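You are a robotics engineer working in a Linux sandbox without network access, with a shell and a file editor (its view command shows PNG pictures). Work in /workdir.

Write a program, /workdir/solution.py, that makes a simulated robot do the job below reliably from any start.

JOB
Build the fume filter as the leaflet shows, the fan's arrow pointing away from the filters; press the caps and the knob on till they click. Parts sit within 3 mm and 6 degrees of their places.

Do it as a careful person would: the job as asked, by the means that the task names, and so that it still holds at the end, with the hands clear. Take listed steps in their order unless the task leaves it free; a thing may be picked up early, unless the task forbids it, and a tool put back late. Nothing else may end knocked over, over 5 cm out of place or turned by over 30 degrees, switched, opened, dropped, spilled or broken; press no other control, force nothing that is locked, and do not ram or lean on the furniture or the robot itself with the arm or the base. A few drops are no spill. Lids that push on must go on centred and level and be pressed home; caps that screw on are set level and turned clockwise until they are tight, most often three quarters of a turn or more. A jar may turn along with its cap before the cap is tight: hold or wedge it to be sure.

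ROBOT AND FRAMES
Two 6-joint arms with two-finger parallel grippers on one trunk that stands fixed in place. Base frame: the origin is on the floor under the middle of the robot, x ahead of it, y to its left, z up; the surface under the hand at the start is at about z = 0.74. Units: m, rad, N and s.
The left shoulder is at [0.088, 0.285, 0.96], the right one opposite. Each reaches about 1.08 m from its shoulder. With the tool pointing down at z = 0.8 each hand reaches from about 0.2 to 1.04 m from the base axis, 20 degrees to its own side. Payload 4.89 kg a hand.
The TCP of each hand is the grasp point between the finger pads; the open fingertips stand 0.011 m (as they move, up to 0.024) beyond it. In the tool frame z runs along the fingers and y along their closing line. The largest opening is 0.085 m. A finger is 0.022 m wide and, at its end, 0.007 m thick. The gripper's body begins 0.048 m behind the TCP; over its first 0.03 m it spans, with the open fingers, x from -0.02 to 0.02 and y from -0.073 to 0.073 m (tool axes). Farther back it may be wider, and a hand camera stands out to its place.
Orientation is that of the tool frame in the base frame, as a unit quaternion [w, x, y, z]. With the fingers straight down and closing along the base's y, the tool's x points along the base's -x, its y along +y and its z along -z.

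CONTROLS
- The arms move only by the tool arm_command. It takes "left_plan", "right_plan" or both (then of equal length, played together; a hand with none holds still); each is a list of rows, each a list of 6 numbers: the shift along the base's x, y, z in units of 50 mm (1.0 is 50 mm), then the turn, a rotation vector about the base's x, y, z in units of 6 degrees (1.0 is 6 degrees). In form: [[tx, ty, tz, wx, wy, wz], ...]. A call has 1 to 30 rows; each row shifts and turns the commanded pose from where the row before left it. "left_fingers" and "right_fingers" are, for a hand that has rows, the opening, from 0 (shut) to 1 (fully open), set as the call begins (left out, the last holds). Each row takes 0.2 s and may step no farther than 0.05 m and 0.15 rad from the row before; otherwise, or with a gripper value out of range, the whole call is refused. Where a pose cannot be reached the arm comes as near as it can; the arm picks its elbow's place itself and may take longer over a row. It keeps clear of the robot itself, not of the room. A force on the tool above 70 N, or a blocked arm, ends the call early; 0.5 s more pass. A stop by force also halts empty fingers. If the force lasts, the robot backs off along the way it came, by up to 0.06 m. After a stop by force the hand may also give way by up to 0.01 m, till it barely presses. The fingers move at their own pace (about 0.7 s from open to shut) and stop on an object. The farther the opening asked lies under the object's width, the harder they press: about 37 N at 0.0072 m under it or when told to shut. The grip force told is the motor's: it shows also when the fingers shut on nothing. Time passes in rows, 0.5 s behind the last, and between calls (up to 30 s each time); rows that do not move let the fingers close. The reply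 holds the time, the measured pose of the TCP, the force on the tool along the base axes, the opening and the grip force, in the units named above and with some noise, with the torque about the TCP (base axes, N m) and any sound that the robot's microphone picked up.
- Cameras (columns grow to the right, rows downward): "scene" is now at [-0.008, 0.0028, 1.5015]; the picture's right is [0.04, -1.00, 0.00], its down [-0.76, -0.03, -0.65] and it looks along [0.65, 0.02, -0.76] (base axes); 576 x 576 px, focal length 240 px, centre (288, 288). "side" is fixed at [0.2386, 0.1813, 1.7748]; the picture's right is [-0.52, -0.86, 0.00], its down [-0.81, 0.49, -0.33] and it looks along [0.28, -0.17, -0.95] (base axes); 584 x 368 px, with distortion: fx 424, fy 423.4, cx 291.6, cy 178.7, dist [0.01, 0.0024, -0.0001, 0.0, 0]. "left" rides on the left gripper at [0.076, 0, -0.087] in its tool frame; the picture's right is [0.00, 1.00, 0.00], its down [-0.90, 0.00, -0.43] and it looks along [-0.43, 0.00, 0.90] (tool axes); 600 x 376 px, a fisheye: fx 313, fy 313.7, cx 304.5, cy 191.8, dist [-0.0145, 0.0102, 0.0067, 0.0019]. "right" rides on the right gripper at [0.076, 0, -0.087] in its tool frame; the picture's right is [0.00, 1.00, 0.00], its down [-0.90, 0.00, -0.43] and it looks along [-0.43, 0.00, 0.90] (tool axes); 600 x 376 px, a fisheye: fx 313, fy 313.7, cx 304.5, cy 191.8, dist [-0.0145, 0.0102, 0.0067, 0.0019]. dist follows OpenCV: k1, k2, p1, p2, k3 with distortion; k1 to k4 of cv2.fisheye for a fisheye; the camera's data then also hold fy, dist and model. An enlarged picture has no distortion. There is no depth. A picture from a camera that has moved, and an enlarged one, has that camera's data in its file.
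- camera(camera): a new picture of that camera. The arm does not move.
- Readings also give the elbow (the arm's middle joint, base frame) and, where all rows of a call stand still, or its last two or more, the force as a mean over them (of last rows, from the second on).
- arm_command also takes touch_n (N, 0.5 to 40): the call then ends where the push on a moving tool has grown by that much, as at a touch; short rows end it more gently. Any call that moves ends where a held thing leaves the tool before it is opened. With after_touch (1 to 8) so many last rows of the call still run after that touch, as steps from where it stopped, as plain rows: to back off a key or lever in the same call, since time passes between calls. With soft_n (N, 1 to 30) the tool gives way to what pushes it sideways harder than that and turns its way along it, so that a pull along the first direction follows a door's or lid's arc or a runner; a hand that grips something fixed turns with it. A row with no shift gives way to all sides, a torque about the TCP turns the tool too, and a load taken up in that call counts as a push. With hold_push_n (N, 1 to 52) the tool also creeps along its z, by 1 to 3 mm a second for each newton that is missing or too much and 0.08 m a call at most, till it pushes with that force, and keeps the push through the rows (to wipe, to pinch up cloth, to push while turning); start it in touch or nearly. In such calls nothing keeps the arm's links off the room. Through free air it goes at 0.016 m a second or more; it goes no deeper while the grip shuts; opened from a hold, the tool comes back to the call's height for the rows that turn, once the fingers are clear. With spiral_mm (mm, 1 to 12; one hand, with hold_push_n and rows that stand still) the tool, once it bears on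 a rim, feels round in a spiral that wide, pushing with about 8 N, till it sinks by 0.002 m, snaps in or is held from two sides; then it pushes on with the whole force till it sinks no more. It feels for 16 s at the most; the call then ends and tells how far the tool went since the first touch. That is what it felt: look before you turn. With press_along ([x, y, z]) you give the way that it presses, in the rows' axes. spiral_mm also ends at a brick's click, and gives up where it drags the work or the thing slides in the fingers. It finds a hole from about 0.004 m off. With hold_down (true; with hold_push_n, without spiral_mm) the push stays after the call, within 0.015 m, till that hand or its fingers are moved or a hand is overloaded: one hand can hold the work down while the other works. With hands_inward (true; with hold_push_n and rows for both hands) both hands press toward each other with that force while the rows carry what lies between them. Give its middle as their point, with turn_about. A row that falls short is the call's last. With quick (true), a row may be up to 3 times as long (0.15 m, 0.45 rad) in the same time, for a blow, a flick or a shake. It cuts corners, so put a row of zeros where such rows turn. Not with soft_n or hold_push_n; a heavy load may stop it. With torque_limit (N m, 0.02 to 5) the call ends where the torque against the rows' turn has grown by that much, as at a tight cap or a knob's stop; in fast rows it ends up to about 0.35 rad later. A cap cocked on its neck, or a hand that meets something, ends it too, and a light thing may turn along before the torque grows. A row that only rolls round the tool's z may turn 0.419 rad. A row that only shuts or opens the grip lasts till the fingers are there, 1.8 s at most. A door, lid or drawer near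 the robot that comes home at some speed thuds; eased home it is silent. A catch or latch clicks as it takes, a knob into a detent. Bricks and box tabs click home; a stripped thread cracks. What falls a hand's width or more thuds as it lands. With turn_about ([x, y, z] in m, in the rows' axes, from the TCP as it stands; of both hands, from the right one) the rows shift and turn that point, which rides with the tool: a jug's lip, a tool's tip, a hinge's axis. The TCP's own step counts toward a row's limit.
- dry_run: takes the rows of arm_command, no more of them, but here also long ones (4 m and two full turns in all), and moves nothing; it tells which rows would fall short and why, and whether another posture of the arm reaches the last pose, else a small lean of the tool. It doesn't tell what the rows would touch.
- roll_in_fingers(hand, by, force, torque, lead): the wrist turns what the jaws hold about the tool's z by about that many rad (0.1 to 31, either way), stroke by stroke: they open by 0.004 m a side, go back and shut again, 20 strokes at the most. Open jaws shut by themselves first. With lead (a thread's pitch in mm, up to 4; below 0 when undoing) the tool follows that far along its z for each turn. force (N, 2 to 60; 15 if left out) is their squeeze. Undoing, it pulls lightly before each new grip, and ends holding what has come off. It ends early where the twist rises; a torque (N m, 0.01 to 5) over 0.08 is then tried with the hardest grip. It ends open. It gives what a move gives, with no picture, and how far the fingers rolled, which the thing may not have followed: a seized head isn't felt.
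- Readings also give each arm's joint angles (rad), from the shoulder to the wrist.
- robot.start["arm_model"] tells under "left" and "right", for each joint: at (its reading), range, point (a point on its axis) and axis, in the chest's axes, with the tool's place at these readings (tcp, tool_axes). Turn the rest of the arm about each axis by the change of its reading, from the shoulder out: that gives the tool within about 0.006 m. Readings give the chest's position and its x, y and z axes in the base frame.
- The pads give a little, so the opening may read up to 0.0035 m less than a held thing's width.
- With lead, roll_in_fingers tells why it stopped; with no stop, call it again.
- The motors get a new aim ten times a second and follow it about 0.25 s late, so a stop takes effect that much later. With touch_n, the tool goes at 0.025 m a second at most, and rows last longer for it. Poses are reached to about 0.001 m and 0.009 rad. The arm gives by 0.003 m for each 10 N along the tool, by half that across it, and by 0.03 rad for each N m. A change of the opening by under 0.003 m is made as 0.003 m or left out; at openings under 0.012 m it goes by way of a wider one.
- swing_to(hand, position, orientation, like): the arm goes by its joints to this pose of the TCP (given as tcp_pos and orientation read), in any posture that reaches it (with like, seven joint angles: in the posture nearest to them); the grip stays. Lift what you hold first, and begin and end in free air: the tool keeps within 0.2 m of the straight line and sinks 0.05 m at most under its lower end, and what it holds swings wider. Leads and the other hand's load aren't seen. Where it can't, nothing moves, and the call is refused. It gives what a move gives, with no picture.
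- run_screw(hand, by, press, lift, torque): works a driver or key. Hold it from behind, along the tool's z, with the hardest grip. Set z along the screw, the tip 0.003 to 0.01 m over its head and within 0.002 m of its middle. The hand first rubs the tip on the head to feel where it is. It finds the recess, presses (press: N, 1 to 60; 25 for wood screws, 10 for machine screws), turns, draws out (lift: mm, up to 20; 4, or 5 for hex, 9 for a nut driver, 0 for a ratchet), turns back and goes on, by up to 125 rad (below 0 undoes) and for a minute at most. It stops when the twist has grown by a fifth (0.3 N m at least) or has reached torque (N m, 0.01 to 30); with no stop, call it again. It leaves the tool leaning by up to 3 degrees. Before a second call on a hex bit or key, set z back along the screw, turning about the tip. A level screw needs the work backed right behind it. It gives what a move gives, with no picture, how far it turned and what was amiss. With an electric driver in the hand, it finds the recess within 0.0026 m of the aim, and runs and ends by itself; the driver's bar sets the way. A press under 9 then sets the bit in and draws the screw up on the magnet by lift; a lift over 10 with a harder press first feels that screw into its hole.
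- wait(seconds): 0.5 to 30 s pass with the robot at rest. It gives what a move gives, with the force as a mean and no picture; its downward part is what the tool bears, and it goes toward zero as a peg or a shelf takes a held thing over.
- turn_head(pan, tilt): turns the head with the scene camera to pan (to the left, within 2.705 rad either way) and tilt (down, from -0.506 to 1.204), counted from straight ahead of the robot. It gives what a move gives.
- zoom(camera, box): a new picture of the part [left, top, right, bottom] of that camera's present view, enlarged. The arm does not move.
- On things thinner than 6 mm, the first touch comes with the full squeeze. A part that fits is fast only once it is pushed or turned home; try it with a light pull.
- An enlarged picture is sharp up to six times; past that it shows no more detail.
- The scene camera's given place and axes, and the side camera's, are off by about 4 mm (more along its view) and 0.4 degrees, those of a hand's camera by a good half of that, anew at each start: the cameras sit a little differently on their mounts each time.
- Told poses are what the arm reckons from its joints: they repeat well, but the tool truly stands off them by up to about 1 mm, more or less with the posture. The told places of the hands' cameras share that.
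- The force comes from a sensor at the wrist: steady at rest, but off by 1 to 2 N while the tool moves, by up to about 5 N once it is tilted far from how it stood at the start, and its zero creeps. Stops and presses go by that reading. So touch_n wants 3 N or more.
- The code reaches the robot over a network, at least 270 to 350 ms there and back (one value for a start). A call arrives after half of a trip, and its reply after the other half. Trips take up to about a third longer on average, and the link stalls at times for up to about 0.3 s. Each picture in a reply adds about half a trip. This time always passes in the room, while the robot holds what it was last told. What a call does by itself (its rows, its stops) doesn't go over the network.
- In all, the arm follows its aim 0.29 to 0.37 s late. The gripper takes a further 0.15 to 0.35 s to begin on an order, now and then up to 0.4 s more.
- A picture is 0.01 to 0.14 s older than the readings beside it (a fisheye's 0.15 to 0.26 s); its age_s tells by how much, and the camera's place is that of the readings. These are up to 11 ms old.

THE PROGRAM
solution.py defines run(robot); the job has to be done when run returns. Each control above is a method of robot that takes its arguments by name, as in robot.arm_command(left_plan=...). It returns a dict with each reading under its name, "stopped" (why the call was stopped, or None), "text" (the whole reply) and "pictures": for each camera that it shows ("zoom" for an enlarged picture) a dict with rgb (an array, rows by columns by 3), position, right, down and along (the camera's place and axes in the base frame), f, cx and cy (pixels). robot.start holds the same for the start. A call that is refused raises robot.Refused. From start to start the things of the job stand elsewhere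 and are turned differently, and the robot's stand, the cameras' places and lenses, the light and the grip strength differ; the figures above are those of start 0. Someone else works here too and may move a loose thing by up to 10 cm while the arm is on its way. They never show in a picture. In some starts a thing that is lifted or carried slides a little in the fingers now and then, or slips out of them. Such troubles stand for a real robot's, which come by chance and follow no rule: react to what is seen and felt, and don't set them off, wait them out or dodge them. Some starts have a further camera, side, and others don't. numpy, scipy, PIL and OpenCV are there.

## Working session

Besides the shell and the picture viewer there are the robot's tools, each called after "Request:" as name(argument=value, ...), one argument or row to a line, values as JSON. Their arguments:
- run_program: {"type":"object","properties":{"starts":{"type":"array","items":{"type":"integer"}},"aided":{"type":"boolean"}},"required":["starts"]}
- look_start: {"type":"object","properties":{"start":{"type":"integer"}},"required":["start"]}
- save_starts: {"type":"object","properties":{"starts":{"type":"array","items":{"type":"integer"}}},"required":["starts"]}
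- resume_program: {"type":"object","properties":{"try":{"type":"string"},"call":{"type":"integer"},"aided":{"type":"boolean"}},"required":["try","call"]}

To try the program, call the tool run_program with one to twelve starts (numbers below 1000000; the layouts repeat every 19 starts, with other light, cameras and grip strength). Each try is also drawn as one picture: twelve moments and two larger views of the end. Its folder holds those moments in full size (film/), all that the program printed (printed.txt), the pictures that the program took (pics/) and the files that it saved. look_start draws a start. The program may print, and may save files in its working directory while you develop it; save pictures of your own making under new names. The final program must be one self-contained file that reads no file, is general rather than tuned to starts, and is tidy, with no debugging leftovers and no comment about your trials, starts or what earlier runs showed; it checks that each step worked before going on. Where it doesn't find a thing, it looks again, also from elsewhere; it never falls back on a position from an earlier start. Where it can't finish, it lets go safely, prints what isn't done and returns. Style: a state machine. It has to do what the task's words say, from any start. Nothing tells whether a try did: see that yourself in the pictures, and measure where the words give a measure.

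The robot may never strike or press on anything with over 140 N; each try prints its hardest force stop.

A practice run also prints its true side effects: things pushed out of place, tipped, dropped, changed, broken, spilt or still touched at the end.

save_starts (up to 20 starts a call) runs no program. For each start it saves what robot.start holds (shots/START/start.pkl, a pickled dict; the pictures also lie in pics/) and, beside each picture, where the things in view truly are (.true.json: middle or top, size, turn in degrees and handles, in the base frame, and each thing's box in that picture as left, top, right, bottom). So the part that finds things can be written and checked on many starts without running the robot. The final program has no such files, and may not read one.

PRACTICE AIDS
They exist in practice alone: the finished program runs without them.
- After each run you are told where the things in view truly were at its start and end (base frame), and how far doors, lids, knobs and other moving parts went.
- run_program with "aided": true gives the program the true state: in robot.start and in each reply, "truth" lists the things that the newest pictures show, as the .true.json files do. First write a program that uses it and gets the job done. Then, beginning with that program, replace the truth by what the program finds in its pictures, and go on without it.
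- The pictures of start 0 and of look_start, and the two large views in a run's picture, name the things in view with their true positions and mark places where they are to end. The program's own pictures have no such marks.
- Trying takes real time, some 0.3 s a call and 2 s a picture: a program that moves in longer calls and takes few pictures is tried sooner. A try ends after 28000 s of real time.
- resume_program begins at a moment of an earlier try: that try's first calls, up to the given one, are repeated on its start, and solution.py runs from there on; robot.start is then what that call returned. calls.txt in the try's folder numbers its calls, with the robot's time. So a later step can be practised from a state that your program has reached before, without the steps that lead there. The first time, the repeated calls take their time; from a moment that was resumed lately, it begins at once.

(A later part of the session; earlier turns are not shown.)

```bash
cd /workdir && cat dev/src/25_search.py
```

```text
# ---------------------------------------------------------------- finding things

SEEN, SURE = 0.45, 0.6
# Parts whose edges are faint score lower than the others by about this factor.
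FAINT = {WINDOW: 0.8, CAP: 0.85, KNOB: 0.7}


def upper_face(shape, R):
    """For a shape that rests turned by R: the height of its upper face and the edges around that face."""
    edges = np.array(turned(shape.edges, R))
    swap = edges[:, 11] > 0.9
    edges[swap, 6:12] = edges[swap][:, [9, 10, 11, 6, 7, 8]]
    edges = edges[edges[:, 8] > 0.9]
    edges[:, :3] += edges[:, 12:13] * (edges[:, 6:9] + edges[:, 9:12])
    top = np.median(edges[:, 2])
    edges = edges[np.abs(edges[:, 2] - top) < 9 * MM]
    edges[:, 9:12] = level(edges[:, 9:12])
    return top, edges, edges[:, :3] - (0.9 if shape is POST else 2.2) * MM * edges[:, 9:12]


def tint(shape, T, pictures, others=()):
    """How well the pictures show a shape's colours: on its upper face or, for glass and round parts, within its outline."""
    values = []
    for picture in pictures:
        if shape is WINDOW or not shape.folds:
            points, along, out, rim, _ = outline(shape, T, picture, others)
            if not rim.any():
                continue
            inside, outside = (sum(picture.sample(picture.project(points + side * d * MM * out + s * along)[None])[0]
                                   for d in (1.5, 3) for s in (-1, 0, 1))[rim] / 6 for side in (-1, 1))
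            if shape is WINDOW:
                values += list(1.5 * np.clip((unlike_glass(outside) - unlike_glass(inside)) / 0.04, -1, 1))
            else:
                values += list(picture.likeness(inside, shape.colour) * (1 - 0.5 * picture.likeness(outside, shape.colour)))
        else:
            R = upended(upper_axis(T))
            _, edges, spots = upper_face(shape, R)
            spots = apply(T, spots @ R)
            rgb = picture.sample(picture.project(spots)[None])[0]
            values += list(picture.matches(rgb, edges[:, 14])[picture.shows(spots, others)])
    return max(float(np.mean(values)), 0.0) if len(values) > 5 else 0.0


def marked(shape, T, pictures, others=()):
    """How well the spots that tell a shape's way round have their colours; None where none is in view."""
    points, faces, values = apply(T, shape.marks[:, :3]), shape.marks[:, 3:6] @ T[:3, :3].T, []
    for picture in pictures if len(points) else ():
        seen = picture.shows(points, others) & ((unit(picture.pose[:3, 3] - points) * faces).sum(1) > 0.3)
        values += list(picture.matches(picture.sample(picture.project(points)[None])[0], shape.marks[:, 6])[seen])
    return float(np.mean(values)) if values else None


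def bored(shape, T, pictures, others):
    """How well a round part shows a dark bore in its lower end and none in its upper; None where neither end is in view."""
    values, around = [], np.array([X, -X, Y, -Y])
    for picture, end in itertools.product(pictures, (1, -1)):
        spots = apply(T, np.vstack([around * MM, around * 0.65 * shape.half[0]]) + end * shape.half[2] * Z)
        if picture.shows(spots, others).all() and end * unit(picture.pose[:3, 3] - spots[0]) @ T[:3, 2] > 0.3:
            light = picture.sample(picture.project(spots)[None])[0].mean(1) + 10
            dark = np.clip((0.92 - light[:4].min() / np.median(light[4:])) / 0.15, 0, 1)
            values.append(dark if end < 0 else 1 - dark)
    return float(np.mean(values)) if values else None


def views_of(shape, T, pictures, others):
    """In how many of the pictures a shape would be in free view; a part of it counts in part."""
    points = corners(placed(T, [(B, 0.7 * half) for B, half in shape.boxes]))
    return sum(picture.shows(points, others).mean() for picture in pictures)


def sight(shape, start, pictures, spread, others):
    """Fits a shape near a pose; gives the pose and how convincing it is (SEEN and more for a part that is there)."""
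    T, support = fit(shape, start, pictures, spread, others)
    spots = (marked if shape.folds else bored)(shape, T, pictures, others)
    colours = min(tint(shape, T, pictures, others) / 0.8, 1) * (1 if spots is None else min(0.2 + spots, 1))
    shown = min(views_of(shape, T, pictures, others) / min(0.5 * len(pictures), 1.6), 1)
    faint = 0.8 if shape is POST and abs(T[2, 2]) < 0.7 else FAINT.get(shape, 1)
    return T, support * colours * shown / faint


def likely_places(shape, R, floor, pictures, low, high, others=(), count=6):
    """The poses on a floor, turned by R and any yaw, where the pictures best show a shape's upper face."""
    top, edges, spots = upper_face(shape, R)
    middle = floor + np.abs(R[2]) @ shape.half
    step = (2.5 if np.ptp(spots[:, :2], axis=0).prod() > 0.01 or shape is LEAFLET else 1.25) * MM
    radius = np.linalg.norm(spots[:, :2], axis=1).max() + 6 * step
    origin, size = np.r_[np.array(low) - radius, middle + top], tuple(((np.subtract(high, low) + 2 * radius) / step).astype(int))
    colours = np.unique(edges[:, 14]).astype(int)
    layers, views = np.zeros((size[1], size[0], 2 + len(colours)), np.float32), np.full(size[::-1], 0.01, np.float32)
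    for picture in pictures:
        rgb, free = picture.flattened(origin, step, size, others)
        if not free.any():
            continue
        x, y, width, height = cv2.boundingRect(free.astype(np.uint8))
        part = np.s_[y:y + height, x:x + width]
        log = cv2.GaussianBlur(np.log(rgb[part] + 25) @ (CHANNELS * np.float32([1, 2, 2])), (0, 0), 0.7)
        gx, gy = cv2.Sobel(log, -1, 1, 0, scale=1 / 8), cv2.Sobel(log, -1, 0, 1, scale=1 / 8)
        xx, yy, xy = (cv2.transform(product, np.ones((1, 3))) for product in (gx * gx, gy * gy, gx * gy))
        energy = xx + yy + 0.03 ** 2
        smooth = cv2.GaussianBlur(rgb[part], (0, 0), 0.6)
        found = [(xx - yy) / energy, 2 * xy / energy] + [picture.likeness(smooth, list(COLOURS)[i]) for i in colours]
        layers[part] += np.dstack(found) * free[part][..., None]
        views[part] += free[part]
    layers /= views[..., None]
    own = layers[..., 2 + list(colours).index(list(COLOURS).index(shape.colour))]
    span = int(np.ptp(spots[:, :2], axis=0).min() / step) + 3
    seeds = cv2.blur(own ** 2, (span, span)) > 0.08
    rim = int(radius / step) + 1
    seeds[:rim], seeds[-rim:], seeds[:, :rim], seeds[:, -rim:] = False, False, False, False
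    seeds = np.flatnonzero(seeds)
    if not len(seeds):
        return []
    edges, spots = edges[::len(edges) // 70 + 1], spots[::len(edges) // 70 + 1]
    layer, flat = 2 + np.searchsorted(colours, edges[:, 14]), layers.reshape(-1, layers.shape[2])
    folds = shape.folds if abs(R[2, 2]) > 0.9 else 2 if shape.reversible else 1
    yaws = np.arange(-np.pi / folds, np.pi / folds, 2.2 * step / radius) if folds else [0.0]
    scores = np.zeros((len(yaws), len(seeds)))
    for k, yaw in enumerate(yaws):
        on, inside, outside = (np.round(points @ turn(yaw * Z).T / step).astype(int) @ [1, size[0], 0]
                               for points in (edges[:, :3], spots, edges[:, :3] + 2.5 * step * edges[:, 9:12]))
        hopeful = np.flatnonzero(flat[seeds[:, None] + inside[::6], layer[::6]].mean(1) > 0.3)
        angle, places = 2 * (np.arctan2(edges[:, 10], edges[:, 9]) + yaw), seeds[hopeful, None]
        sharp = np.maximum(flat[places + on, 0] * np.cos(angle) + flat[places + on, 1] * np.sin(angle), 0)
        scores[k, hopeful] = (np.sqrt(sharp) * flat[places + inside, layer] * (1 - 0.7 * flat[places + outside, layer] ** 2)).mean(1)
    points = origin + np.c_[seeds % size[0], seeds // size[0], 0 * seeds] * step - top * Z
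    best, which, poses = scores.max(0), scores.argmax(0), []
    while len(poses) < count and best.max() > 0.1:
        i = best.argmax()
        poses.append((best[i], pose(points[i], turn(yaws[which[i]] * Z) @ R)))
        best[np.linalg.norm(points - points[i], axis=1) < max(radius / 2, 12 * MM)] = 0
    return poses


class Sketch:
    """A picture's edges, as straight segments and as a map for each direction, and how far it sees before known things."""
    BINS = 12

    def __init__(self, picture, others):
        self.picture, self.eye, self.side = picture, picture.pose[:3, 3], len(picture.rgb)
        light = cv2.GaussianBlur((picture.rgb / 255) ** 2.2, (0, 0), 1.1)
        gx, gy = (cv2.Sobel(light @ CHANNELS, -1, dx, 1 - dx, scale=1 / 8) for dx in (1, 0))
        xx, yy, xy = (cv2.GaussianBlur(product.sum(2), (0, 0), 0.6) for product in (gx * gx, gy * gy, gx * gy))
        contrast, angle = np.sqrt(xx + yy) / (light.mean(2) + 0.01) ** 0.8, np.arctan2(2 * xy, xx - yy) / 2
        pixels, normal = np.mgrid[:self.side, :self.side][::-1].transpose(1, 2, 0), np.dstack([np.cos(angle), np.sin(angle)])
        beside = [cv2.remap(contrast, (pixels + s * normal).astype(np.float32), None, cv2.INTER_LINEAR) for s in (-1, 1)]
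        weight = (contrast >= np.maximum(*beside)) * (1 - 1 / (1 + (contrast / 0.025) ** 2))
        self.depth = entry(self.eye, self.rays(pixels[2::4, 2::4].reshape(-1, 2)), picture.blockers + list(others), 1 * MM)
        self.maps, segments = [], []
        for k in range(self.BINS):
            own = (weight * (np.cos(2 * (angle - k * np.pi / self.BINS)) > 0.88)).astype(np.float32)
            spread = np.maximum.reduce([cv2.dilate(own, np.ones((n, n))) * share for n, share in ((3, 1), (5, 0.75), (7, 0.45), (11, 0.2))])
            self.maps.append(spread - 0.5 * cv2.blur(spread, (25, 25)))
            _, labels, stats, _ = cv2.connectedComponentsWithStats((own > 0.2).astype(np.uint8))
            for i in 1 + np.flatnonzero(stats[1:, 4] > 25):
                x, y, width, height, _ = stats[i]
                points = np.argwhere(labels[y:y + height, x:x + width] == i)[:, ::-1] + [x, y]
                along = np.linalg.svd(points - points.mean(0), full_matrices=False)[2][0]
                reach = (points - points.mean(0)) @ along
                segments.append(points.mean(0) + np.outer([reach.min(), reach.max()], along))
        self.maps, self.segments = np.array(self.maps), self.rays(np.reshape(segments, (-1, 2))).reshape(-1, 2, 3)

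    def rays(self, pixels):
        return unit(np.c_[(pixels - self.picture.centre) / self.picture.f, np.ones(len(pixels))] @ self.picture.pose[:3, :3].T)

    def read(self, points, along):
        """How clear an edge there is at each point in the given direction, and which of the points are in view."""
        pixels = self.picture.project(points)
        dx, dy = (self.picture.project(points + along) - pixels).T
        x, y = np.clip(pixels + 0.5, 0, self.side - 1).astype(int).T
        seen = self.picture.holds(pixels) & (np.linalg.norm(points - self.eye, axis=1) < self.depth[y // 4 * (self.side // 4) + x // 4])
        return self.maps[np.round(np.arctan2(dx, -dy) / np.pi * self.BINS).astype(int) % self.BINS, y, x] * seen, seen

    def rate(self, edges, places, turns):
        """For many poses of a box at once, how well its edges lie on those of the picture."""
        eyes = np.einsum("ni,nij->nj", self.eye - places, turns)
        facing = [eyes @ edges[:, i:i + 3].T > (edges[:, :3] * edges[:, i:i + 3]).sum(1) for i in (6, 9)]
        n, m = np.nonzero(facing[0] | facing[1])
        points, along = (np.einsum("nij,nj->ni", turns[n], edges[m, i:i + 3]) for i in (0, 3))
        clear, seen = self.read(places[n] + points, along)
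        return np.bincount(n, clear, len(places)) / (np.bincount(n, 0.3 + 0.7 * seen, len(places)) + 1e-9)


def strange_lines(sketches, low, high):
    """The ends of straight edges in space that all pictures agree on and that belong to no known thing, table or tray."""
    found = []
    for a, b in itertools.permutations(sketches, 2):
        planes = unit(np.cross(b.segments[:, 0], b.segments[:, 1]))
        depths = (planes @ (b.eye - a.eye))[:, None] / (np.einsum("sei,ti->ste", a.segments, planes) + 1e-12)
        ends = (a.eye + a.segments[:, None] * depths[..., None]).reshape(-1, 2, 3)
        heights, length = ends[..., 2] - TABLE_Z, np.linalg.norm(ends[:, 0] - ends[:, 1], axis=1)
        keep = (ends[..., :2] > low).all((1, 2)) & (ends[..., :2] < high).all((1, 2)) & (length > 0.02) & (length < 0.2)
        keep &= (heights.min(1) > -2 * MM) & (heights.max(1) > 3 * MM) & (heights.max(1) < 0.2) & (np.abs(heights - TRAY).max(1) > 2 * MM)
        found.append(ends[keep])
    ends = np.vstack(found)
    along = np.repeat(ends[:, 1] - ends[:, 0], 12, axis=0)
    points = np.repeat(ends[:, 0], 12, axis=0) + along * np.tile(np.linspace(0.05, 0.95, 12), len(ends))[:, None]
    clear = np.sort([sketch.read(points, 0.05 * along)[0].reshape(-1, 12).mean(1) for sketch in sketches], axis=0)
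    score, lines = np.maximum(clear, 0.1).prod(0) * np.linalg.norm(along[::12], axis=1) ** 0.7, []
    while len(lines) < 70 and score.max(initial=0) > 0:
        lines.append(ends[score.argmax()])
        way = unit(lines[-1][1] - lines[-1][0])
        score[np.linalg.norm(np.cross(ends - lines[-1][0], way), axis=2).max(1) < 4 * MM] = 0
    return lines


def tumbled(shape, sketches, lines, count):
    """Rough poses of a box-like shape that lies any way at all: hung by one of its edges on each line and swung around it."""
    centre, half = shape.boxes[0][0][:3, 3], np.abs(corners(shape.boxes[:1 + (shape is not LID)]) - shape.boxes[0][0][:3, 3]).max(0)
    edges, rng = slab_shape("", 2 * half / MM, shape.colour).edges, np.random.default_rng(0)
    edges = edges[np.linalg.norm(edges[:, 3:6], axis=1) > 2 * MM]
    edges = edges[np.linspace(0, len(edges) - 1, 40).astype(int)]

    def best(places, turns, keep):
        above = places[:, 2] - np.abs(turns[:, 2]) @ half > TABLE_Z - 3 * MM
        score = np.full(len(places), -1.0)
        score[above] = sum(sketch.rate(edges, places[above], turns[above]) for sketch in sketches) / len(sketches)
        order = np.argsort(-score)[:keep]
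        return score[order], places[order], turns[order]

    found = []
    for a, b in lines:
        way, length, places, turns = unit(b - a), np.linalg.norm(b - a), [], []
        for axis in [axis for axis in AXES if abs(axis @ half) > max(0.02, length / 2 - 0.005)]:
            swung = turn(np.outer(np.radians(np.arange(0, 360, 4)), way)) @ turn(swing(axis, way))
            room = abs(axis @ half) - length / 2
            for slide in np.linspace(-room, room, min(int(abs(room) / 0.004) + 1, 5)):
                places.append((a + b) / 2 + slide * way - swung @ (half * (axis == 0)))
                turns.append(swung)
        if places:
            found.append(best(np.vstack(places), np.vstack(turns), 3))
    poses = []
    for score, places, turns in sorted(found, key=lambda draws: -draws[0][0])[:4 * count]:
        for size in (4 * MM, 2.5 * MM, 1.5 * MM, 1 * MM):
            copies, jolt = np.arange(300) % len(places), rng.normal(size=(300, 6)) * size * (np.arange(300) >= len(places))[:, None]
            score, places, turns = best(places[copies] + jolt[:, :3] * 0.6, turn(jolt[:, 3:] * 0.6 / half.max()) @ turns[copies], 10)
        poses.append((score[0], pose(places[0] - turns[0] @ centre, turns[0])))
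    poses.sort(key=lambda found: -found[0])
    return [(s, T) for i, (s, T) in enumerate(poses) if all(np.linalg.norm(T[:3, 3] - K[:3, 3]) > 3 * MM for _, K in poses[:i])][:count]


@dataclass(eq=False)
class Part:
    """A loose part, how convincingly it was seen, and the hand that last looked at it closely."""
    shape: Shape
    pose: np.ndarray
    merit: float
    inspector: object = None

    @property
    def boxes(self):
        return placed(self.pose, self.shape.boxes)


def bottom(shape, T):
    up = np.abs(T[2, :3])
    return T[2, 3] - (up if shape.folds else np.array([np.hypot(up[0], up[1]), 0, up[2]])) @ shape.half


def core(shape, T):
    """Points a little inside a shape's surface."""
    return apply(T, skin([(B, half - 2.4 * MM) for B, half in shape.boxes], 4 * MM))


def unrolled(T):
    """The pose of a lying part, rolled about its z till one of its sides is on top."""
    return T @ pose(R=turn(wrap(4 * heading(T[2, :3])) / 4 * Z)) if abs(T[2, 2]) < 0.7 else T


def rested(shape, T, floors=(0, TRAY)):
    """The pose made exactly level on one of the floors (heights over the table), where it is nearly so."""
    T = T if shape.folds else unrolled(T)
    lean = swing(T[:3, :3] @ upper_axis(T), Z)
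    flat = pose(T[:3, 3], turn(lean) @ T[:3, :3])
    sink = min((TABLE_Z + floor - bottom(shape, flat) for floor in floors), key=abs)
    return shifted(flat, sink * Z) if np.linalg.norm(lean) < np.radians(3) and abs(sink) < 5.5 * MM else T


def find_leaflet(picture, middle):
    """The boxes of the leaflet that stands behind a point, if there is one."""
    found = likely_places(LEAFLET, np.eye(3), TABLE_Z, [picture], middle + [0.08, -0.18], middle + [0.3, 0.18], count=1)
    return [b for _, T in found for b in placed(T, LEAFLET.boxes)]


def find_tray(pictures, area, others):
    """The boxes of the tray that lies near a point, if there is one."""
    starts = [pose(area + [x, y, TRAY / 2]) for x in (-0.11, -0.06, -0.01, 0.04) for y in (-0.04, 0, 0.04)]
    T, support = max((fit(BOARD, T, pictures, (20, 20, 0.1, 0.02, 0.02, 4), others) for T in starts), key=lambda found: found[1])
    return placed(pose(np.r_[T[:2, 3], TABLE_Z + TRAY / 2], T[:3, :3]), BOARD.boxes) * (support > 0.42)


def find_edge(pictures, middle):
    """How far ahead of the robot the table's wood begins, in front of a point."""
    step, origin, wood = 2 * MM, middle - [0.4, 0.1, 0], 0
    for picture in pictures:
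        rgb, free = picture.flattened(origin, step, (100, 100), ())
        wood = wood + ((picture.likeness(rgb, "wood") - 0.3) * free).sum(0)
    return origin[0] + step * np.cumsum(wood).argmin()


def find_clutter(picture, T, trays, others):
    """Points on top of the trays' rails and pins around a place: what looks grey near its top, and grey or dark at its foot."""
    step, count = 1.5 * MM, 130
    points = np.c_[(np.mgrid[:count, :count][::-1].reshape(2, -1).T - count / 2) * step + T[:2, 3], np.full(count ** 2, RAIL_TOP)]
    found = on_tray = hidden(points - 0.05 * Z, T[:3, 3] + 100 * Z, trays, -4 * MM).reshape(count, count)
    for below, dark in ((11.5 * MM, 0.72), (3.5 * MM, 0)):
        rgb, free = picture.flattened(points[0] - below * Z, step, (count, count), others)
        warmth, free = sum(chroma(rgb)), free & on_tray
        if not free.any():
            return points[:0]
        found = found & free & ((warmth < np.median(warmth[free]) - 0.13) | (rgb[..., 0] < dark * np.median(rgb[free, 0])))
    return points[found.ravel()]


class Survey:
    """A search of some pictures on floors, each a height and two corners; the first is the largest.

    accept(shape, pose, slack) tells whether a part can be somewhere.
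    """

    def __init__(self, pictures, floors, accept):
        self.pictures, self.floors, self.accept = pictures, floors, accept

    def resting(self, shape, up, count, others):
        """Rough poses of a shape that rests with one of its axes up. A round part shows as a spot however it lies."""
        for floor, low, high in self.floors:
            R = upended(up) if shape.folds else np.eye(3)
            for score, T in likely_places(shape, R, floor, self.pictures, low, high, others, count):
                if not shape.folds:
                    for yaw in np.radians(np.arange(0, 360, 30)) if up[0] else [0]:
                        yield pose(np.r_[T[:2, 3], floor + abs(up @ shape.half)], turn(yaw * Z) @ upended(up))
                elif score > 0.22:
                    yield T

    def fallen(self, shape, others):
        """Rough poses of a box-like shape that lies any way at all."""
        sketches = [Sketch(picture, others) for picture in self.pictures]
        turns = ([k * np.pi / 8 * Z for k in range(4)] if shape is POST else [0 * Z] if shape.reversible else
                 [0 * Z, np.pi * X, np.pi * Y, np.pi * Z])
        for _, T in tumbled(shape, sketches, strange_lines(sketches, *self.floors[0][1:]), 10 if shape is POST else 5):
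            centre = pose(shape.boxes[0][0][:3, 3])
            yield from (T @ centre @ pose(R=turn(vector)) @ inverse(centre) for vector in turns)

    def find(self, shape, count, others, thorough, needed):
        """Pose and merit of up to count parts of a shape, or of a doubtful one if it is needed. Likelier ways to lie come first."""
        ups = [Z] if shape is LID else [Z, -Z, X] if not shape.folds else [Z, X, Y] if shape.reversible else AXES
        lean = 6 if thorough else 1
        ways = [(self.resting(shape, up, 14 if shape is WINDOW else count + 5, others),
                 (3, 3, 4, 5, 5, 4) if shape.folds else (3, 3, 2.5, lean, lean, 12 if up[0] else 0.1)) for up in ups]
        if shape.folds and thorough:
            ways.append((self.fallen(shape, others), (3, 3, 3, 6, 6, 6) if shape is POST else (2, 2, 2, 3, 3, 3)))
        sightings, kept, sure = [], [], 0.8 if thorough else SURE
        for starts, spread in ways:
            for start in starts:
                if self.accept(shape, start, 3 * MM) and not any(merit > sure and near(start, T, 0.012, np.pi) for T, merit in kept):
                    sightings.append(sight(shape, start, self.pictures, spread, others))
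            kept = []
            for T, merit in sorted(sightings, key=lambda sighting: -sighting[1]):
                if (merit > SEEN * (0.7 if needed and not kept else 1) and self.accept(shape, T, 0)
                        and all(distance(core(shape, T), placed(K, shape.boxes)) > 0 for K, _ in kept)):
                    kept.append((T, merit))
            if sum(merit > sure for _, merit in kept) >= count:
                break
        return kept[:count]
```

```bash
cd /workdir && cat dev/src/30_arm.py
```

```text
# ---------------------------------------------------------------- arms

FULL_OPENING = 0.0853
WRIST_TO_TCP, WRIST_LINK, WRIST_OFFSET, ARM_LENGTH = 0.242, 0.1, 0.134, 0.817
HALF_TABLE = 0.64
CARRY_Z, CLEAR_Z = TABLE_Z + 0.135, TABLE_Z + 0.13
STILL = [0.0] * 6


def fingertip(opening):
    """How far the fingertips stand beyond the TCP."""
    return 0.0244 - 0.057 + np.sqrt(0.057 ** 2 - (opening / 2 - 0.0053) ** 2)


def gripper_boxes(opening):
    """In the tool frame: the two pads and fingers, then the knuckles, the body, the wrist and the camera."""
    y, tip = opening / 2 / MM, fingertip(opening) / MM
    return ([box(-11, 11, s * y, s * (y + 7), tip - 38, tip) for s in (-1, 1)]
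            + [box(-9, 9, s * (y + 7), s * (y + 13.2), tip - 40, tip - 6) for s in (-1, 1)]
            + [box(-19, 19, s * min(y, max(y - 14, 10)), s * (y + 32), -52, tip - 39) for s in (-1, 1)]
            + [box(-20, 20, -73, 73, -90, -50), box(-36, 36, -36, 36, -290, -76),
               box(30, 100, -15, 15, -120, -76), box(-59, -30, -18, 18, -120, -74)])


HAND = corners(gripper_boxes(FULL_OPENING))


def upward(tool):
    """The steepest way up along the pads."""
    return unit(Z - tool[2, 1] * tool[:3, 1])


class Slipped(Exception):
    """The held part has left the fingers."""


class Arm(Camera):
    """An arm with its gripper and camera. load holds the boxes of what it carries, in the tool frame; width is the opening on it."""

    def __init__(self, robot, name):
        self.robot, self.name = robot, name
        self.side = 1 if name == "left" else -1
        self.shoulder = np.array(robot.start["chest position"]) + robot.start["arm_model"][name]["point"][0]
        self.middle, self.keep_out, self.load, self.width, self.clicked = -0.07 * self.side, [], [], 0.0, False
        self.read(robot.start)
        self.lens = robot.start["pictures"][name]
        self.mount = inverse(self.pose) @ camera_pose(self.lens)

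    def read(self, reply):
        w, x, y, z = reply[self.name + "_orientation"]
        self.pose = pose(reply[self.name + "_tcp_pos"], Rotation.from_quat([x, y, z, w]).as_matrix())
        self.opening = reply[self.name + "_opening"]
        self.clicked |= any("heard" in line and ("snap" in line or "click" in line) for line in reply["text"].splitlines())
        if self.load and (self.opening < max(self.width - 3 * MM, MM) or "left the tool" in str(reply["stopped"])):
            self.load = []
            raise Slipped
        return reply

    def posture(self, T):
        """For a tool pose: the reach that is left, the arm's heading, its last joint's angle and points along its wrist."""
        wrist = T[:3, 3] - WRIST_TO_TCP * T[:3, 2]
        out = wrist - self.shoulder
        pan = heading(out) + self.side * np.arcsin(WRIST_OFFSET / max(np.hypot(out[0], out[1]), 1.5 * WRIST_OFFSET))
        across = np.array([-np.sin(pan), np.cos(pan), 0])
        link = unit(np.cross(T[:3, 2], across))
        span = np.linalg.norm(out - WRIST_LINK * link + self.side * WRIST_OFFSET * across)
        roll = np.arctan2(link @ -T[:3, 1], -link @ T[:3, 0])
        housing = wrist - WRIST_LINK * link + self.side * np.linspace(-0.04, 0.2, 7)[:, None] * across
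        return ARM_LENGTH - span, pan, roll, housing

    def overhangs(self, T, housing):
        """Whether wrist or hand would stand out past the table's end, where there may be a wall."""
        return (self.side * (np.r_[housing[-1, 1], HAND @ T[1, :3] + T[1, 3]] - self.middle)).max() > HALF_TABLE

    def reaches(self, T, spare=0.006):
        left, _, roll, housing = self.posture(T)
        return spare < left < 0.52 and abs(roll) < 2.9 and not self.overhangs(T, housing)

    @property
    def rest(self):
        return pose([0.35, self.middle + 0.42 * self.side, 1.17], DOWN)

    def way(self, start, goal):
        """Poses from start to goal, a row apart, turning the way round that the last joint allows."""
        tilts = [swing(-Z, T[:3, 2]) for T in (start, goal)]
        yaws = [heading(-turn(-t) @ T[:3, 0]) for t, T in zip(tilts, (start, goal))]
        allowed = sum(self.posture(goal)[1:3]) - sum(self.posture(start)[1:3])
        spin = allowed + wrap(yaws[1] - yaws[0] - allowed)
        angle = np.hypot(spin, np.linalg.norm(tilts[1] - tilts[0])) * 1.1
        count = int(max(np.linalg.norm(goal[:3, 3] - start[:3, 3]) / 0.045, angle / 0.14)) + 1
        return [pose(start[:3, 3] + s * (goal[:3, 3] - start[:3, 3]),
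                     turn(tilts[0] + s * (tilts[1] - tilts[0])) @ turn((yaws[0] + s * spin) * Z) @ DOWN)
                for s in np.arange(1, count + 1) / count]

    def aloft(self, T):
        """The nearest pose within reach in which gripper and load clear all that stands on the table."""
        points = corners(gripper_boxes(0.02) + self.load)
        T = shifted(T, max(CARRY_Z - apply(T, points)[:, 2].min(), 0) * Z)
        for _ in range(80):
            left, _, _, housing = self.posture(T)
            if self.overhangs(T, housing):
                T = shifted(T, -3 * MM * self.side * Y)
            elif left < 0.004 or distance(apply(T, points), self.keep_out) < 0.012:
                T = shifted(T, 3 * MM * level(self.shoulder - T[:3, 3]))
            else:
                break
        return T

    def hover(self, tool):
        """The pose above a grasp from which the fingers come down by feel."""
        heights = np.linspace(max(0.035, CLEAR_Z - tool[2, 3]), 0.035, 8)
        poses = [shifted(tool, height * upward(tool)) for height in heights]
        return next((T for T in poses if self.reaches(T)), poses[-1])

    def play(self, steps, opening=None, **options):
        """Runs rows given as shift (m) and turn (rad); tells whether a stop ended them."""
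        steps = np.array(steps, float)
        shifts = np.diff(np.round(np.cumsum(steps[:, :3], 0), 4), axis=0, prepend=0)
        rows = np.c_[shifts / 0.05, np.degrees(steps[:, 3:]) / 6].tolist()
        if opening is not None:
            options[self.name + "_fingers"] = float(np.clip(opening / FULL_OPENING, 0, 1))
        for first in range(0, len(rows), 30):
            if self.read(self.robot.arm_command(**{self.name + "_plan": rows[first:first + 30]}, **options))["stopped"]:
                return True
        return False

    def move(self, *goals, opening=None, **options):
        path = [self.pose]
        for goal in goals:
            path += self.way(path[-1], goal)
        return self.play([difference(b, a) for a, b in zip(path, path[1:])] + [STILL] * 2, opening, **options)

    def travel(self, goal, opening=None):
        """Goes up, across and down to the goal; tells whether it got there."""
        for _ in range(2):
            up, over = self.aloft(self.pose), self.aloft(goal)
            stopped = self.move(up, up, *[self.aloft(T) for T in self.way(up, over)], over, goal, opening=opening)
            if stopped or near(self.pose, goal, 4 * MM, 0.04):
                return not stopped
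        return False

    def skim(self, goal, boxes):
        """Goes straight to the goal if load, hand and wrist clear the boxes and the trays' rails all the way; tells whether it did."""
        points = skin(gripper_boxes(self.opening) + self.load, 0.01)
        clear = all(self.reaches(T) and apply(T, points)[:, 2].min() > RAIL_TOP + 6 * MM and distance(apply(T, points), boxes) > 0.015
                    and distance(self.posture(T)[3], boxes, 0.1) > 0.09 for T in self.way(self.pose, goal))
        return clear and not self.move(goal)

    def park(self):
        if not near(self.pose, self.aloft(self.rest), 0.03, 0.1):
            self.travel(self.aloft(self.rest))

    def shift(self, d, step=0.04, **options):
        count = int(np.linalg.norm(d) / step) + 1
        return self.play([np.r_[np.asarray(d) / count, 0, 0, 0]] * count + [STILL], **options)

    def fingers(self, opening):
        """Sets the opening and waits till the fingers stand."""
        self.play([STILL] * 5, opening)
        for _ in range(4):
            before = self.opening
            self.play([STILL])
            if abs(self.opening - before) < 0.3 * MM:
                break

    def push_home(self, most):
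        """Pushes down, harder step by step, till something clicks. The arm gives away from its shoulder, so the push leans toward it."""
        way = unit(0.1 * level(self.shoulder - self.pose[:3, 3]) - Z)
        for force in range(12, most + 1, 4):
            if self.clicked or self.play([STILL] * 6, hold_push_n=force, press_along=way.tolist()):
                break

    def settle(self, goal, point, rise, within=0.2 * MM, angle=0.003):
        """Brings a point of the tool frame exactly over its place at the goal pose.

        The arm leaves out very small steps, so each correction is made as the end of a larger one, rise higher up.
        """
        for attempt in range(10):
            if not near(self.pose, goal, 0.012, 0.05):
                return
            spin = difference(goal, self.pose)[3:]
            turning = np.abs(spin) > np.array([0.008, 0.008, angle]) * (1 + attempt / 8)
            spin = spin * turning
            miss = apply(goal, point) - self.pose[:3, 3] - turn(spin) @ self.pose[:3, :3] @ point
            moving = np.r_[np.abs(miss[:2]) > within * (1 + attempt / 8), False]
            if not (moving.any() or turning.any()):
                return
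            away = np.r_[moving * 10 * MM * np.array([-1, self.side, 0]), turning * np.array([0.04, 0.04, 0.09])]
            back = np.r_[miss * moving - away[:3], turn_of(turn(spin) @ turn(-away[3:]))]
            count = int(rise / 0.04) + 1
            up, down = np.r_[rise * Z, 0, 0, 0] / count, np.r_[(miss[2] - rise) * Z, 0, 0, 0] / count
            self.play([up] * count + [away, STILL, back, STILL] + [down] * count + [STILL])

    def facing(self, target, eye):
        """A tool pose near eye in which the camera looks at the target, with the tool as upright as can be."""
        for _ in range(40):
            options = []
            for yaw in np.radians(np.arange(-120, 121, 15)):
                R = turn(yaw * Z) @ DOWN
                lean = swing(R @ self.mount[:3, :3] @ unit(Z - 0.1 * Y), unit(target - eye))
                T = pose(eye - turn(lean) @ R @ self.mount[:3, 3], turn(lean) @ R)
                if self.reaches(T, 0.02):
                    options.append((np.linalg.norm(lean) + 0.12 * abs(yaw), T))
            if options:
                return min(options, key=lambda option: option[0])[1]
            eye = eye + 0.015 * level(np.array([0.5, self.middle + 0.2 * self.side, 0]) - eye)
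        return self.pose

    def eye(self, T=None):
        return (self.pose if T is None else T) @ self.mount @ self.correction

    def pixels(self, points):
        """Where points lie in the hand camera's whole (fisheye) picture."""
        local = apply(inverse(self.eye()), points)
        radius = np.maximum(np.hypot(local[:, 0], local[:, 1]), 1e-9)
        theta = np.arctan2(radius, local[:, 2])
        return local[:, :2] * (self.lens["f"] * theta / radius)[:, None] + [self.lens["cx"], self.lens["cy"]]

    def look(self, points, margin=0.0):
        """An enlarged picture of the part of the view that holds these points, with a margin around them."""
        height, width = self.lens["rgb"].shape[:2]
        around = (np.reshape(points, (-1, 1, 3)) + margin * np.array(AXES)).reshape(-1, 3)
        reply = self.robot.zoom(camera=self.name, box=square_around(self.pixels(around), width, height))
        return Picture(reply["pictures"]["zoom"], self, placed(self.pose, gripper_boxes(self.opening)))
```

```bash
cd /workdir && cat dev/src/40_plan.py
```

```text
# ---------------------------------------------------------------- choosing hand and grasp

# A window is held by its upper edge and let go this far above its seat: lower down the fingers would meet the filters.
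WINDOW_DROP = 20.5 * MM
FARTHEST = 0.92
TILTS = np.radians([0, 10, -10, 20, -20, 28, -28, 36, -36, 45, -45])


@dataclass(eq=False)
class Grasp:
    """The tool's pose in a part's frame, the width between the pads, and how far down its sides they go.

    With no width, the shut fingertips drag the part by its top or, with no depth either, push its side.
    """
    tool: np.ndarray
    width: float
    depth: float
    cost: float

    @property
    def opening(self):
        return min(self.width + 11 * MM, FULL_OPENING) if self.width else 0.0

    @property
    def release(self):
        return max(self.width + 3.5 * MM, 13 * MM)


@dataclass
class Move:
    """One move of a part: to its place (final), to where it is easier to take, or to the other hand, which takes it (onward)."""
    cost: float
    part: Part
    arm: Arm
    grasp: Grasp
    start: np.ndarray
    goal: np.ndarray
    final: bool = False
    onward: "Move" = None


@functools.cache
def gripper_skin(opening):
    boxes = gripper_boxes(opening)
    return skin(boxes[:4], 3 * MM), skin(boxes[4:], 8 * MM)


def round_grasps(shape):
    """Grasps of a cap or knob: the lower corner of the leaning fingertips goes down beside it almost to its floor.

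    Between rails it goes only just past the middle, which holds the part well enough to carry it.
    """
    for (closing, up), tilt in itertools.product([(s * Y, up) for s in (1, -1) for up in AXES[:4]] + [(Z, X), (-Z, X)], TILTS):
        side, width, top, share = np.cross(up, closing), 2 * abs(closing @ shape.half), abs(up @ shape.half), abs(tilt) / TILTS.max()
        R = turn(tilt * closing) @ np.c_[side, closing, -up]
        way = 1 if R[:, 0] @ up <= 0 else -1
        for depth, beyond, cost in [(2 * top - (2.5 - share) * MM, 11 - 7 * share, 0)] + [(top + MM, 1, 1.5)] * int(share == 1):
            corner = (top - depth) * up + way * beyond * MM * side
            yield Grasp(pose(corner - R @ [way * 11 * MM, 0, fingertip(width)], R), width, depth, cost)


@functools.cache
def grasps(shape):
    """Grasps over each face of a shape, leaning about the line along which the fingers close."""
    if not shape.folds:
        return list(round_grasps(shape))
    middle, half = (3 * MM * Z, np.array([38, 7, 11]) * MM) if shape is LID else (np.zeros(3), shape.half)
    deep = WINDOW_DROP - 0.5 * MM if shape is WINDOW else 22 * MM
    slides = {WINDOW: (14, 34, 60), LID: (0,)}.get(shape, (0, -18, 18, -32, 32))
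    found = []
    for closing, up in itertools.product(AXES, [Z] if shape is LID else AXES):
        width, top, side = 2 * abs(closing @ half), abs(up @ half), np.cross(up, closing)
        if closing @ up or width > 0.082 or shape is LID and closing[0]:
            continue
        full = min(deep, 2 * top - min(0.4 * top, 2.5 * MM))
        depths = (full, 0.011) if full > 0.015 and shape is not LID else (full,)
        for depth, tilt, slide in itertools.product(depths, TILTS, slides):
            R, inset = turn(tilt * closing) @ np.c_[side, closing, -up], min(depth / 2, top)
            reach = (depth - inset - 11 * MM * abs(np.sin(tilt))) / np.cos(tilt)
            tool = pose(middle + (top - inset) * up + slide * MM * side + (reach - fingertip(width)) * R[:, 2], R)
            if (abs(slide) + 8) * MM < abs(side @ half) and distance(apply(tool, gripper_skin(width)[1]), shape.boxes) > 2 * MM:
                awkward = abs(slide - slides[0]) / 32 + (width > 0.05) + 2 * (depth < full) + 2 * abs(tilt) * (full < 0.015)
                found.append(Grasp(tool, width, depth, awkward))
    return found


def alike(shape, T):
    """All poses in which a shape looks as it does at T."""
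    folds = shape.folds or 24
    return [T @ pose(R=turn(2 * np.pi * k / folds * Z) @ turn(flip * np.pi * X))
            for k in range(folds) for flip in range(1 + shape.reversible)]


class Relief:
    """How high things stand around a place, on a millimetre grid that is turned like the place."""
    SIZE = 900

    def __init__(self, T, boxes, floor=TABLE_Z):
        self.boxes = boxes
        self.to_grid = inverse(pose(T[:3, 3] * [1, 1, 0], turn(heading(T[:3, 0]) * Z)))
        heights = np.full((self.SIZE, self.SIZE), floor, np.float32)
        for points in sorted((apply(self.to_grid, corners([b])) for b in boxes), key=lambda points: points[:, 2].max()):
            hull = cv2.convexHull(((points[:, :2] / MM + self.SIZE / 2) * 16).astype(np.int32))
            cv2.fillConvexPoly(heights, hull, max(points[:, 2].max(), floor), shift=4)
        self.heights = {margin: cv2.dilate(heights, np.ones((2 * margin + 1,) * 2)) for margin in (0, 3, 10, 45)}

    def gap(self, points, margin):
        """How far points, given in the grid's frame, stay above everything within margin (mm) of them."""
        cells = (points[:, :2] / MM + (self.SIZE + 1) / 2).astype(int).clip(0, self.SIZE - 1)
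        return (points[:, 2] - self.heights[margin][cells[:, 1], cells[:, 0]]).min()

    def blocks(self, tool, opening):
        """Whether the fingers have no room at this opening."""
        return self.gap(apply(self.to_grid @ tool, gripper_skin(opening)[0]), 0) < 0.3 * MM


def shunned(tool, barred):
    """How much a tool pose is like those that have failed."""
    return sum((tool[:3, 1] @ B[:3, 1]) ** 2 * np.exp(-(np.linalg.norm(tool[:2, 3] - B[:2, 3]) / 0.018) ** 2)
               * (2 + 2 * near(tool, B, 1, 0.3)) for B in barred)


def grazing(tool, grasp, clutter):
    """How much the fingers would come down on or close to rails and pins."""
    x, y, z = apply(inverse(tool), clutter).T
    inside = np.minimum.reduce([11 * MM - np.abs(x), grasp.opening / 2 + 13 * MM - np.abs(y), np.abs(y) - grasp.width / 2, fingertip(grasp.width) - z])
    return min(np.clip(inside / MM + 4, 0, 5).sum() / 15, 15) + 2 * (inside > -0.5 * MM).any()


def hold_costs(shape, poses, options, arms, relief, clutter=np.zeros((0, 3)), barred=(), on_base=False, limit=np.inf):
    """For each arm and grasp (whose own cost is below the limit), how awkward it is to hold a shape in the best of these poses, and which that is."""
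    costs = np.full((len(poses), len(arms), len(options)), np.inf)
    screens = [(B, half) for B, half in relief.boxes if distance(poses[0][None, :3, 3] + 0.05 * Z, [(B, half)], 1) < 0.1]
    for (i, T), (k, grasp) in itertools.product(enumerate(poses), enumerate(options)):
        if T[2, :3] @ grasp.tool[:3, 2] > -0.66 or grasp.cost > limit:
            continue
        tool, opening = T @ grasp.tool, grasp.release if on_base else grasp.opening
        tight = relief.blocks(tool, opening)
        if tight and relief.blocks(tool, grasp.width + 2 * MM * (not on_base)):
            continue
        fingers, body = (apply(relief.to_grid @ tool, points) for points in gripper_skin(opening))
        if relief.gap(body, 3) < 3 * MM:
            continue
        tilt = np.arccos(min(-tool[2, 2], 1))
        cost = (tilt / 0.5) ** 2 + on_base * (tilt / 0.55) ** 4
        cost += 6 * tight + 0.7 * (relief.gap(fingers, 3) < 0) + 0.7 * (relief.gap(body, 10) < 8 * MM)
        cost += grazing(tool, grasp, clutter) + shunned(tool, barred)
        cost += 1.5 * hidden(T[None, :3, 3] + 0.015 * Z, arms[0].eye(shifted(tool, 0.03 * Z))[:3, 3], screens, 0)[0]
        high = shifted(tool, (CARRY_Z + 0.005 - bottom(shape, T)) * Z)
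        for j, (arm, other) in enumerate(zip(arms, arms[::-1])):
            _, _, roll, housing = arm.posture(tool)
            apart = np.linalg.norm(np.array([tool[:2, 3], housing[0, :2]]) - other.rest[:2, 3], axis=1).min()
            if (apart > 0.26 and arm.reaches(tool) and relief.gap(apply(relief.to_grid, housing), 45) > 0.06
                    and arm.reaches(high if on_base else shifted(tool, 0.045 * upward(tool)))):
                stretch = min(np.exp(-arm.posture(high)[0] / 0.015), 2)
                costs[i, j, k] = cost + 0.08 * roll ** 2 + stretch + 3 * max(-arm.side * (tool[1, 3] - arm.middle), 0)
    return costs.min(0), costs.argmin(0)


def resting_poses(shape, spot, others):
    """The ways in which a shape can be set down safely at a spot on the table, clear of other things."""
    ups = [Z] if shape in (LID, POST) else [up for up in AXES if shape.half[up == 0].min() > 4.5 * MM] if shape.folds else [Z, X]
    poses = [pose(spot + abs(up @ shape.half) * Z, turn(yaw * Z) @ upended(up)) for up in ups for yaw in np.radians(np.arange(0, 360, 30))]
    gaps = [distance(core(shape, T), others, 0.01) for T in poses]
    return [T for T, gap in zip(poses, gaps) if gap > max(gaps) - 2 * MM]


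def let_go(shape, T):
    """How high a shape may be let go that is to rest at T: a round part may drop a little."""
    return shifted(T, 5.5 * MM * (not shape.folds) * Z)


def meeting(shape, first, last, arms, spot):
    """The easiest way to pass a part from hand to hand over the spot: cost, giver, both grasps and the part's pose."""
    tools = np.array([grasp.tool for grasp in grasps(shape)])
    apart = np.linalg.norm(tools[:, None, :3, 3] - tools[:, :3, 3], axis=2) > 0.034
    crossing = np.abs(tools[:, :3, 2] @ tools[:, :3, 2].T - 0.1) < 0.45
    totals = np.where(apart & crossing, first[:, :, None] + last[::-1, None], np.inf)
    pairs = np.argwhere(np.isfinite(totals))
    for j, k, m in pairs[np.argsort(totals[tuple(pairs.T)])[:4000]]:
        give, take = grasps(shape)[k], grasps(shape)[m]
        down, across = unit(give.tool[:3, 2] + take.tool[:3, 2]), unit(give.tool[:3, 2] - take.tool[:3, 2]) * arms[j].side
        R = np.array([np.cross(across, down), -across, -down])
        T = pose(spot + 0.23 * Z - R @ take.tool[:3, 3], R)
        if (arms[j].reaches(T @ give.tool, 0.02) and arms[1 - j].reaches(T @ take.tool, 0.02)
                and distance(apply(give.tool, np.vstack(gripper_skin(give.opening))),
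                             placed(take.tool, gripper_boxes(take.opening + 0.01))) > 6 * MM):
            return totals[j, k, m], j, k, m, T
    return np.inf, 0, 0, 0, None


def poking(point, R):
    """The tool pose, turned by R, in which the shut fingertips just touch a point from above."""
    tips = gripper_skin(0)[0] @ R.T
    return pose(point - tips[tips[:, 2] < tips[:, 2].min() + MM].mean(0), R)


def stroking_turns(way):
    """How the tool may be turned for a stroke of its fingertips."""
    yaws = heading(way) + np.arange(8) * np.pi / 4
    return [turn(yaw * Z) @ turn(tilt * Y) @ DOWN for yaw in yaws for tilt in np.radians([0, 20, -20, 36, -36])]


def cheapest(costs):
    index = np.unravel_index(costs.argmin(), costs.shape)
    return costs[index], *index


class Planner:
    """The ways to get a part that lies among other things to its goal or, if it has none yet, out of the way."""

    def __init__(self, part, goal, arms, others, clutter, barred):
        self.part, self.goal, self.arms, self.others, self.barred = part, goal, arms, others, barred
        self.clutter = clutter[np.linalg.norm(clutter - part.pose[:3, 3], axis=1) < 0.12]
        self.shape = shape = part.shape
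        # The pads roll a lying post square as they close.
        self.grasps, self.starts = grasps(shape), alike(shape, unrolled(part.pose) if shape is POST else part.pose)
        self.own = np.array([grasp.cost for grasp in self.grasps])
        self.relief = Relief(part.pose, others, min(bottom(shape, part.pose), TABLE_Z + TRAY))
        first, self.which = hold_costs(shape, self.starts, self.grasps, arms, self.relief, self.clutter, barred)
        self.first, self.last = first + self.own, first + np.inf
        if goal is not None:
            goals = alike(shape, shifted(goal, WINDOW_DROP * (shape is WINDOW) * Z))
            self.last, self.ending = hold_costs(shape, goals, self.grasps, arms, Relief(goal, others), on_base=True, limit=9 * shape.folds)
        self.direct = self.move(*cheapest(self.first + self.finishing(part.pose)))

    def finishing(self, T):
        """A part that has a top goes to the base only after it has been seen standing upright."""
        return self.last if self.shape.reversible or T[2, 2] > 0.9 else self.last + np.inf

    def move(self, cost, j, k, destination=None):
        final = destination is None and np.isfinite(cost)
        return Move(cost, self.part, self.arms[j], self.grasps[k], self.starts[self.which[j, k]],
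                    alike(self.shape, self.goal)[self.ending[j, k]] if final else destination, final)

    def staged(self, spot):
        """The first move of the easiest way, with stops at the spot or a change of hands over it."""
        shape, rests, relief = self.shape, resting_poses(self.shape, spot, self.others), Relief(pose(spot), self.others)
        holding = functools.partial(hold_costs, options=self.grasps, arms=self.arms, relief=relief, limit=1.6 + (shape.half.min() < 0.007))
        takes = np.array([holding(shape, [T], barred=self.barred)[0] for T in rests])
        puts = np.array([holding(shape, [let_go(shape, T)])[0] for T in rests]) if self.barred or not shape.folds else takes
        by_rest = puts + (np.inf if self.goal is not None else np.array([2.0 * (T[2, 2] < 0.9) for T in rests])[:, None, None])
        for _ in range(3 * (self.goal is not None)):
            to_go = (takes + self.own + np.minimum([self.finishing(T) for T in rests], by_rest.min(0))).min((1, 2))
            by_rest = puts + 3 + to_go[:, None, None]
        cost, n, j, k = cheapest(self.first + by_rest)
        moves = [self.direct, self.move(cost, j, k, rests[n])]
        if shape.reversible:
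            cost, j, k, m, T = meeting(shape, self.first, self.last + self.own + 5, self.arms, spot)
            if T is not None:
                moves.append(self.move(cost, j, k, T))
                moves[-1].onward = self.move(0, 1 - j, m)
        return min(moves, key=lambda move: move.cost)

    def ways_out(self, spot):
        """Short slides of the part, each with how much harder it makes the easiest way over the table to the spot; the best first."""
        T, step, middle = self.part.pose, 5, Relief.SIZE // 2
        rails = [(pose(point), np.full(3, MM / 2)) for point in self.clutter]
        limits = [(pose([x, spot[1], TABLE_Z]), np.array([0.1, 0.7, 0.1])) for x in (spot[0] - 0.17, FARTHEST + 0.1)]
        heights = Relief(T, self.others + rails + limits).heights[0] - 2 * MM
        foot = Relief(T, self.part.boxes).heights[0][middle - 130:middle + 131, middle - 130:middle + 131] > TABLE_Z + MM
        toil, underside = np.float32(1), T[2, 3] - abs(upper_axis(T) @ self.shape.half)
        for height, weight in ((bottom(self.shape, T), 0.1), (underside, 3)):
            overlap = cv2.filter2D((heights > height).astype(np.float32), -1, foot.astype(np.float32))
            toil = toil + weight * np.sqrt(overlap[::step, ::step].clip(0))

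        def cells(points):
            return tuple(((apply(self.relief.to_grid, points)[..., 1::-1] / MM + middle) / step).round().astype(int).clip(0, len(toil) - 1).T)

        to_go = np.full_like(toil, 1e9)
        to_go[cells(spot)] = 0
        for k in range(2 * len(toil)):
            to_go = np.minimum(to_go, toil + cv2.erode(to_go, cv2.getStructuringElement(k % 2, (3, 3))))
        found = []
        for angle, length in itertools.product(np.radians(np.arange(0, 360, 15)), (0.025, 0.05) if self.shape.folds else (0.025,)):
            way = length * turn(angle * Z) @ X
            spent = toil[cells(T[:3, 3] + np.outer(np.linspace(0.1, 1, 10), way))].mean() * length / MM / step
            gained = to_go[cells(T[:3, 3])] - to_go[cells(T[:3, 3] + way)]
            found.append((6 * (1 - min(gained / spent, 1)) + 0.025 / length, way))
        return sorted(found, key=lambda option: option[0])

    def strokes(self, way):
        """The fingertips' poses for dragging the part this way by its top, and for pushing it from behind."""
        shape, T, ahead, turns = self.shape, self.part.pose, level(way), stroking_turns(way)
        slope, points, drags, pushes = np.arccos(min(np.abs(T[2, :3]).max(), 1)), core(shape, T), [], []
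        for axis in [0 * Z] + [axis for axis in AXES if np.linalg.norm(T[:2, :3] @ (axis * shape.half)) > 0.02]:
            point, off = apply(T, 0.55 * axis * shape.half), 0.7 * abs(np.cross(ahead, T[:3, :3] @ axis)[2])
            top = point + (1 - entry(point + Z, -Z[None], self.part.boxes, 0)[0] - 2 * MM) * Z
            drags += [Grasp(inverse(T) @ poking(top, R), 0, 0.03, off + 14 * slope + 3 * (not shape.folds)) for R in turns]
            lane = points[np.abs((points - point) @ np.cross(Z, ahead)) < 9 * MM]
            rear = lane[lane @ ahead < (lane @ ahead).min() + 5 * MM]
            behind = point + ((rear[0] - point) @ ahead - (0.021 if np.ptp(points[:, 2]) < 0.03 else 0.038)) * ahead
            behind[2] -= self.relief.gap(apply(self.relief.to_grid, behind + np.outer(np.linspace(0, 1, 9), way)), 10) - 2 * MM
            if behind[2] < rear[:, 2].max():
                pushes += [Grasp(inverse(T) @ poking(behind, R), 0, 0, 1 + 2 * off) for R in turns]
        return drags, pushes

    def righted(self, seat):
        """The stroke that drags the top of a part that leans in its slot back over its seat."""
        T = self.part.pose
        top = apply(T, self.shape.half[2] * upper_axis(T))
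        way = (seat[:3, 3] - top) * [1, 1, 0]
        options = [Grasp(inverse(T) @ poking(top, R), 0, 0.03, 0) for R in stroking_turns(way)]
        cost, j, k = cheapest(hold_costs(self.shape, [T], options, self.arms, self.relief, barred=self.barred)[0])
        return Move(cost, self.part, self.arms[j], options[k], T, shifted(T, way))

    def shoved(self, spot, earlier):
        """The best stroke of the shut fingers for sliding the part toward the spot, other than those made from here before."""
        shape, T, best = self.shape, self.part.pose, self.move(np.inf, 0, 0)
        if self.goal is not None and np.isinf(self.last).all():
            return best
        around, earlier = Relief(T, self.others + self.part.boxes), [move for move in earlier if near(move.start, T, 0.012, np.pi)]
        for detour, way in self.ways_out(spot)[:30]:
            for options, relief in zip(self.strokes(way), (self.relief, around)) if detour < best.cost else ():
                extra = [detour + option.cost + sum(max(level(way) @ level((move.goal - move.start)[:3, 3]), 0) ** 4
                                                    * (6 if move.grasp.depth == option.depth else 1.5) for move in earlier) for option in options]
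                if min(extra, default=np.inf) > best.cost:
                    continue
                costs = hold_costs(shape, [T], options, self.arms, relief, self.clutter, self.barred)[0] + extra
                for k in np.flatnonzero(costs.min(0) < best.cost):
                    later = sum(hold_costs(shape, [shifted(T, share * way)], [options[k]], self.arms, self.relief, self.clutter)[0] for share in (0.5, 1))
                    cost, j = cheapest(costs[:, k] + later[:, 0] / 4)
                    best = Move(cost, self.part, self.arms[j], options[k], T, shifted(T, way)) if cost < best.cost else best
        return best
```

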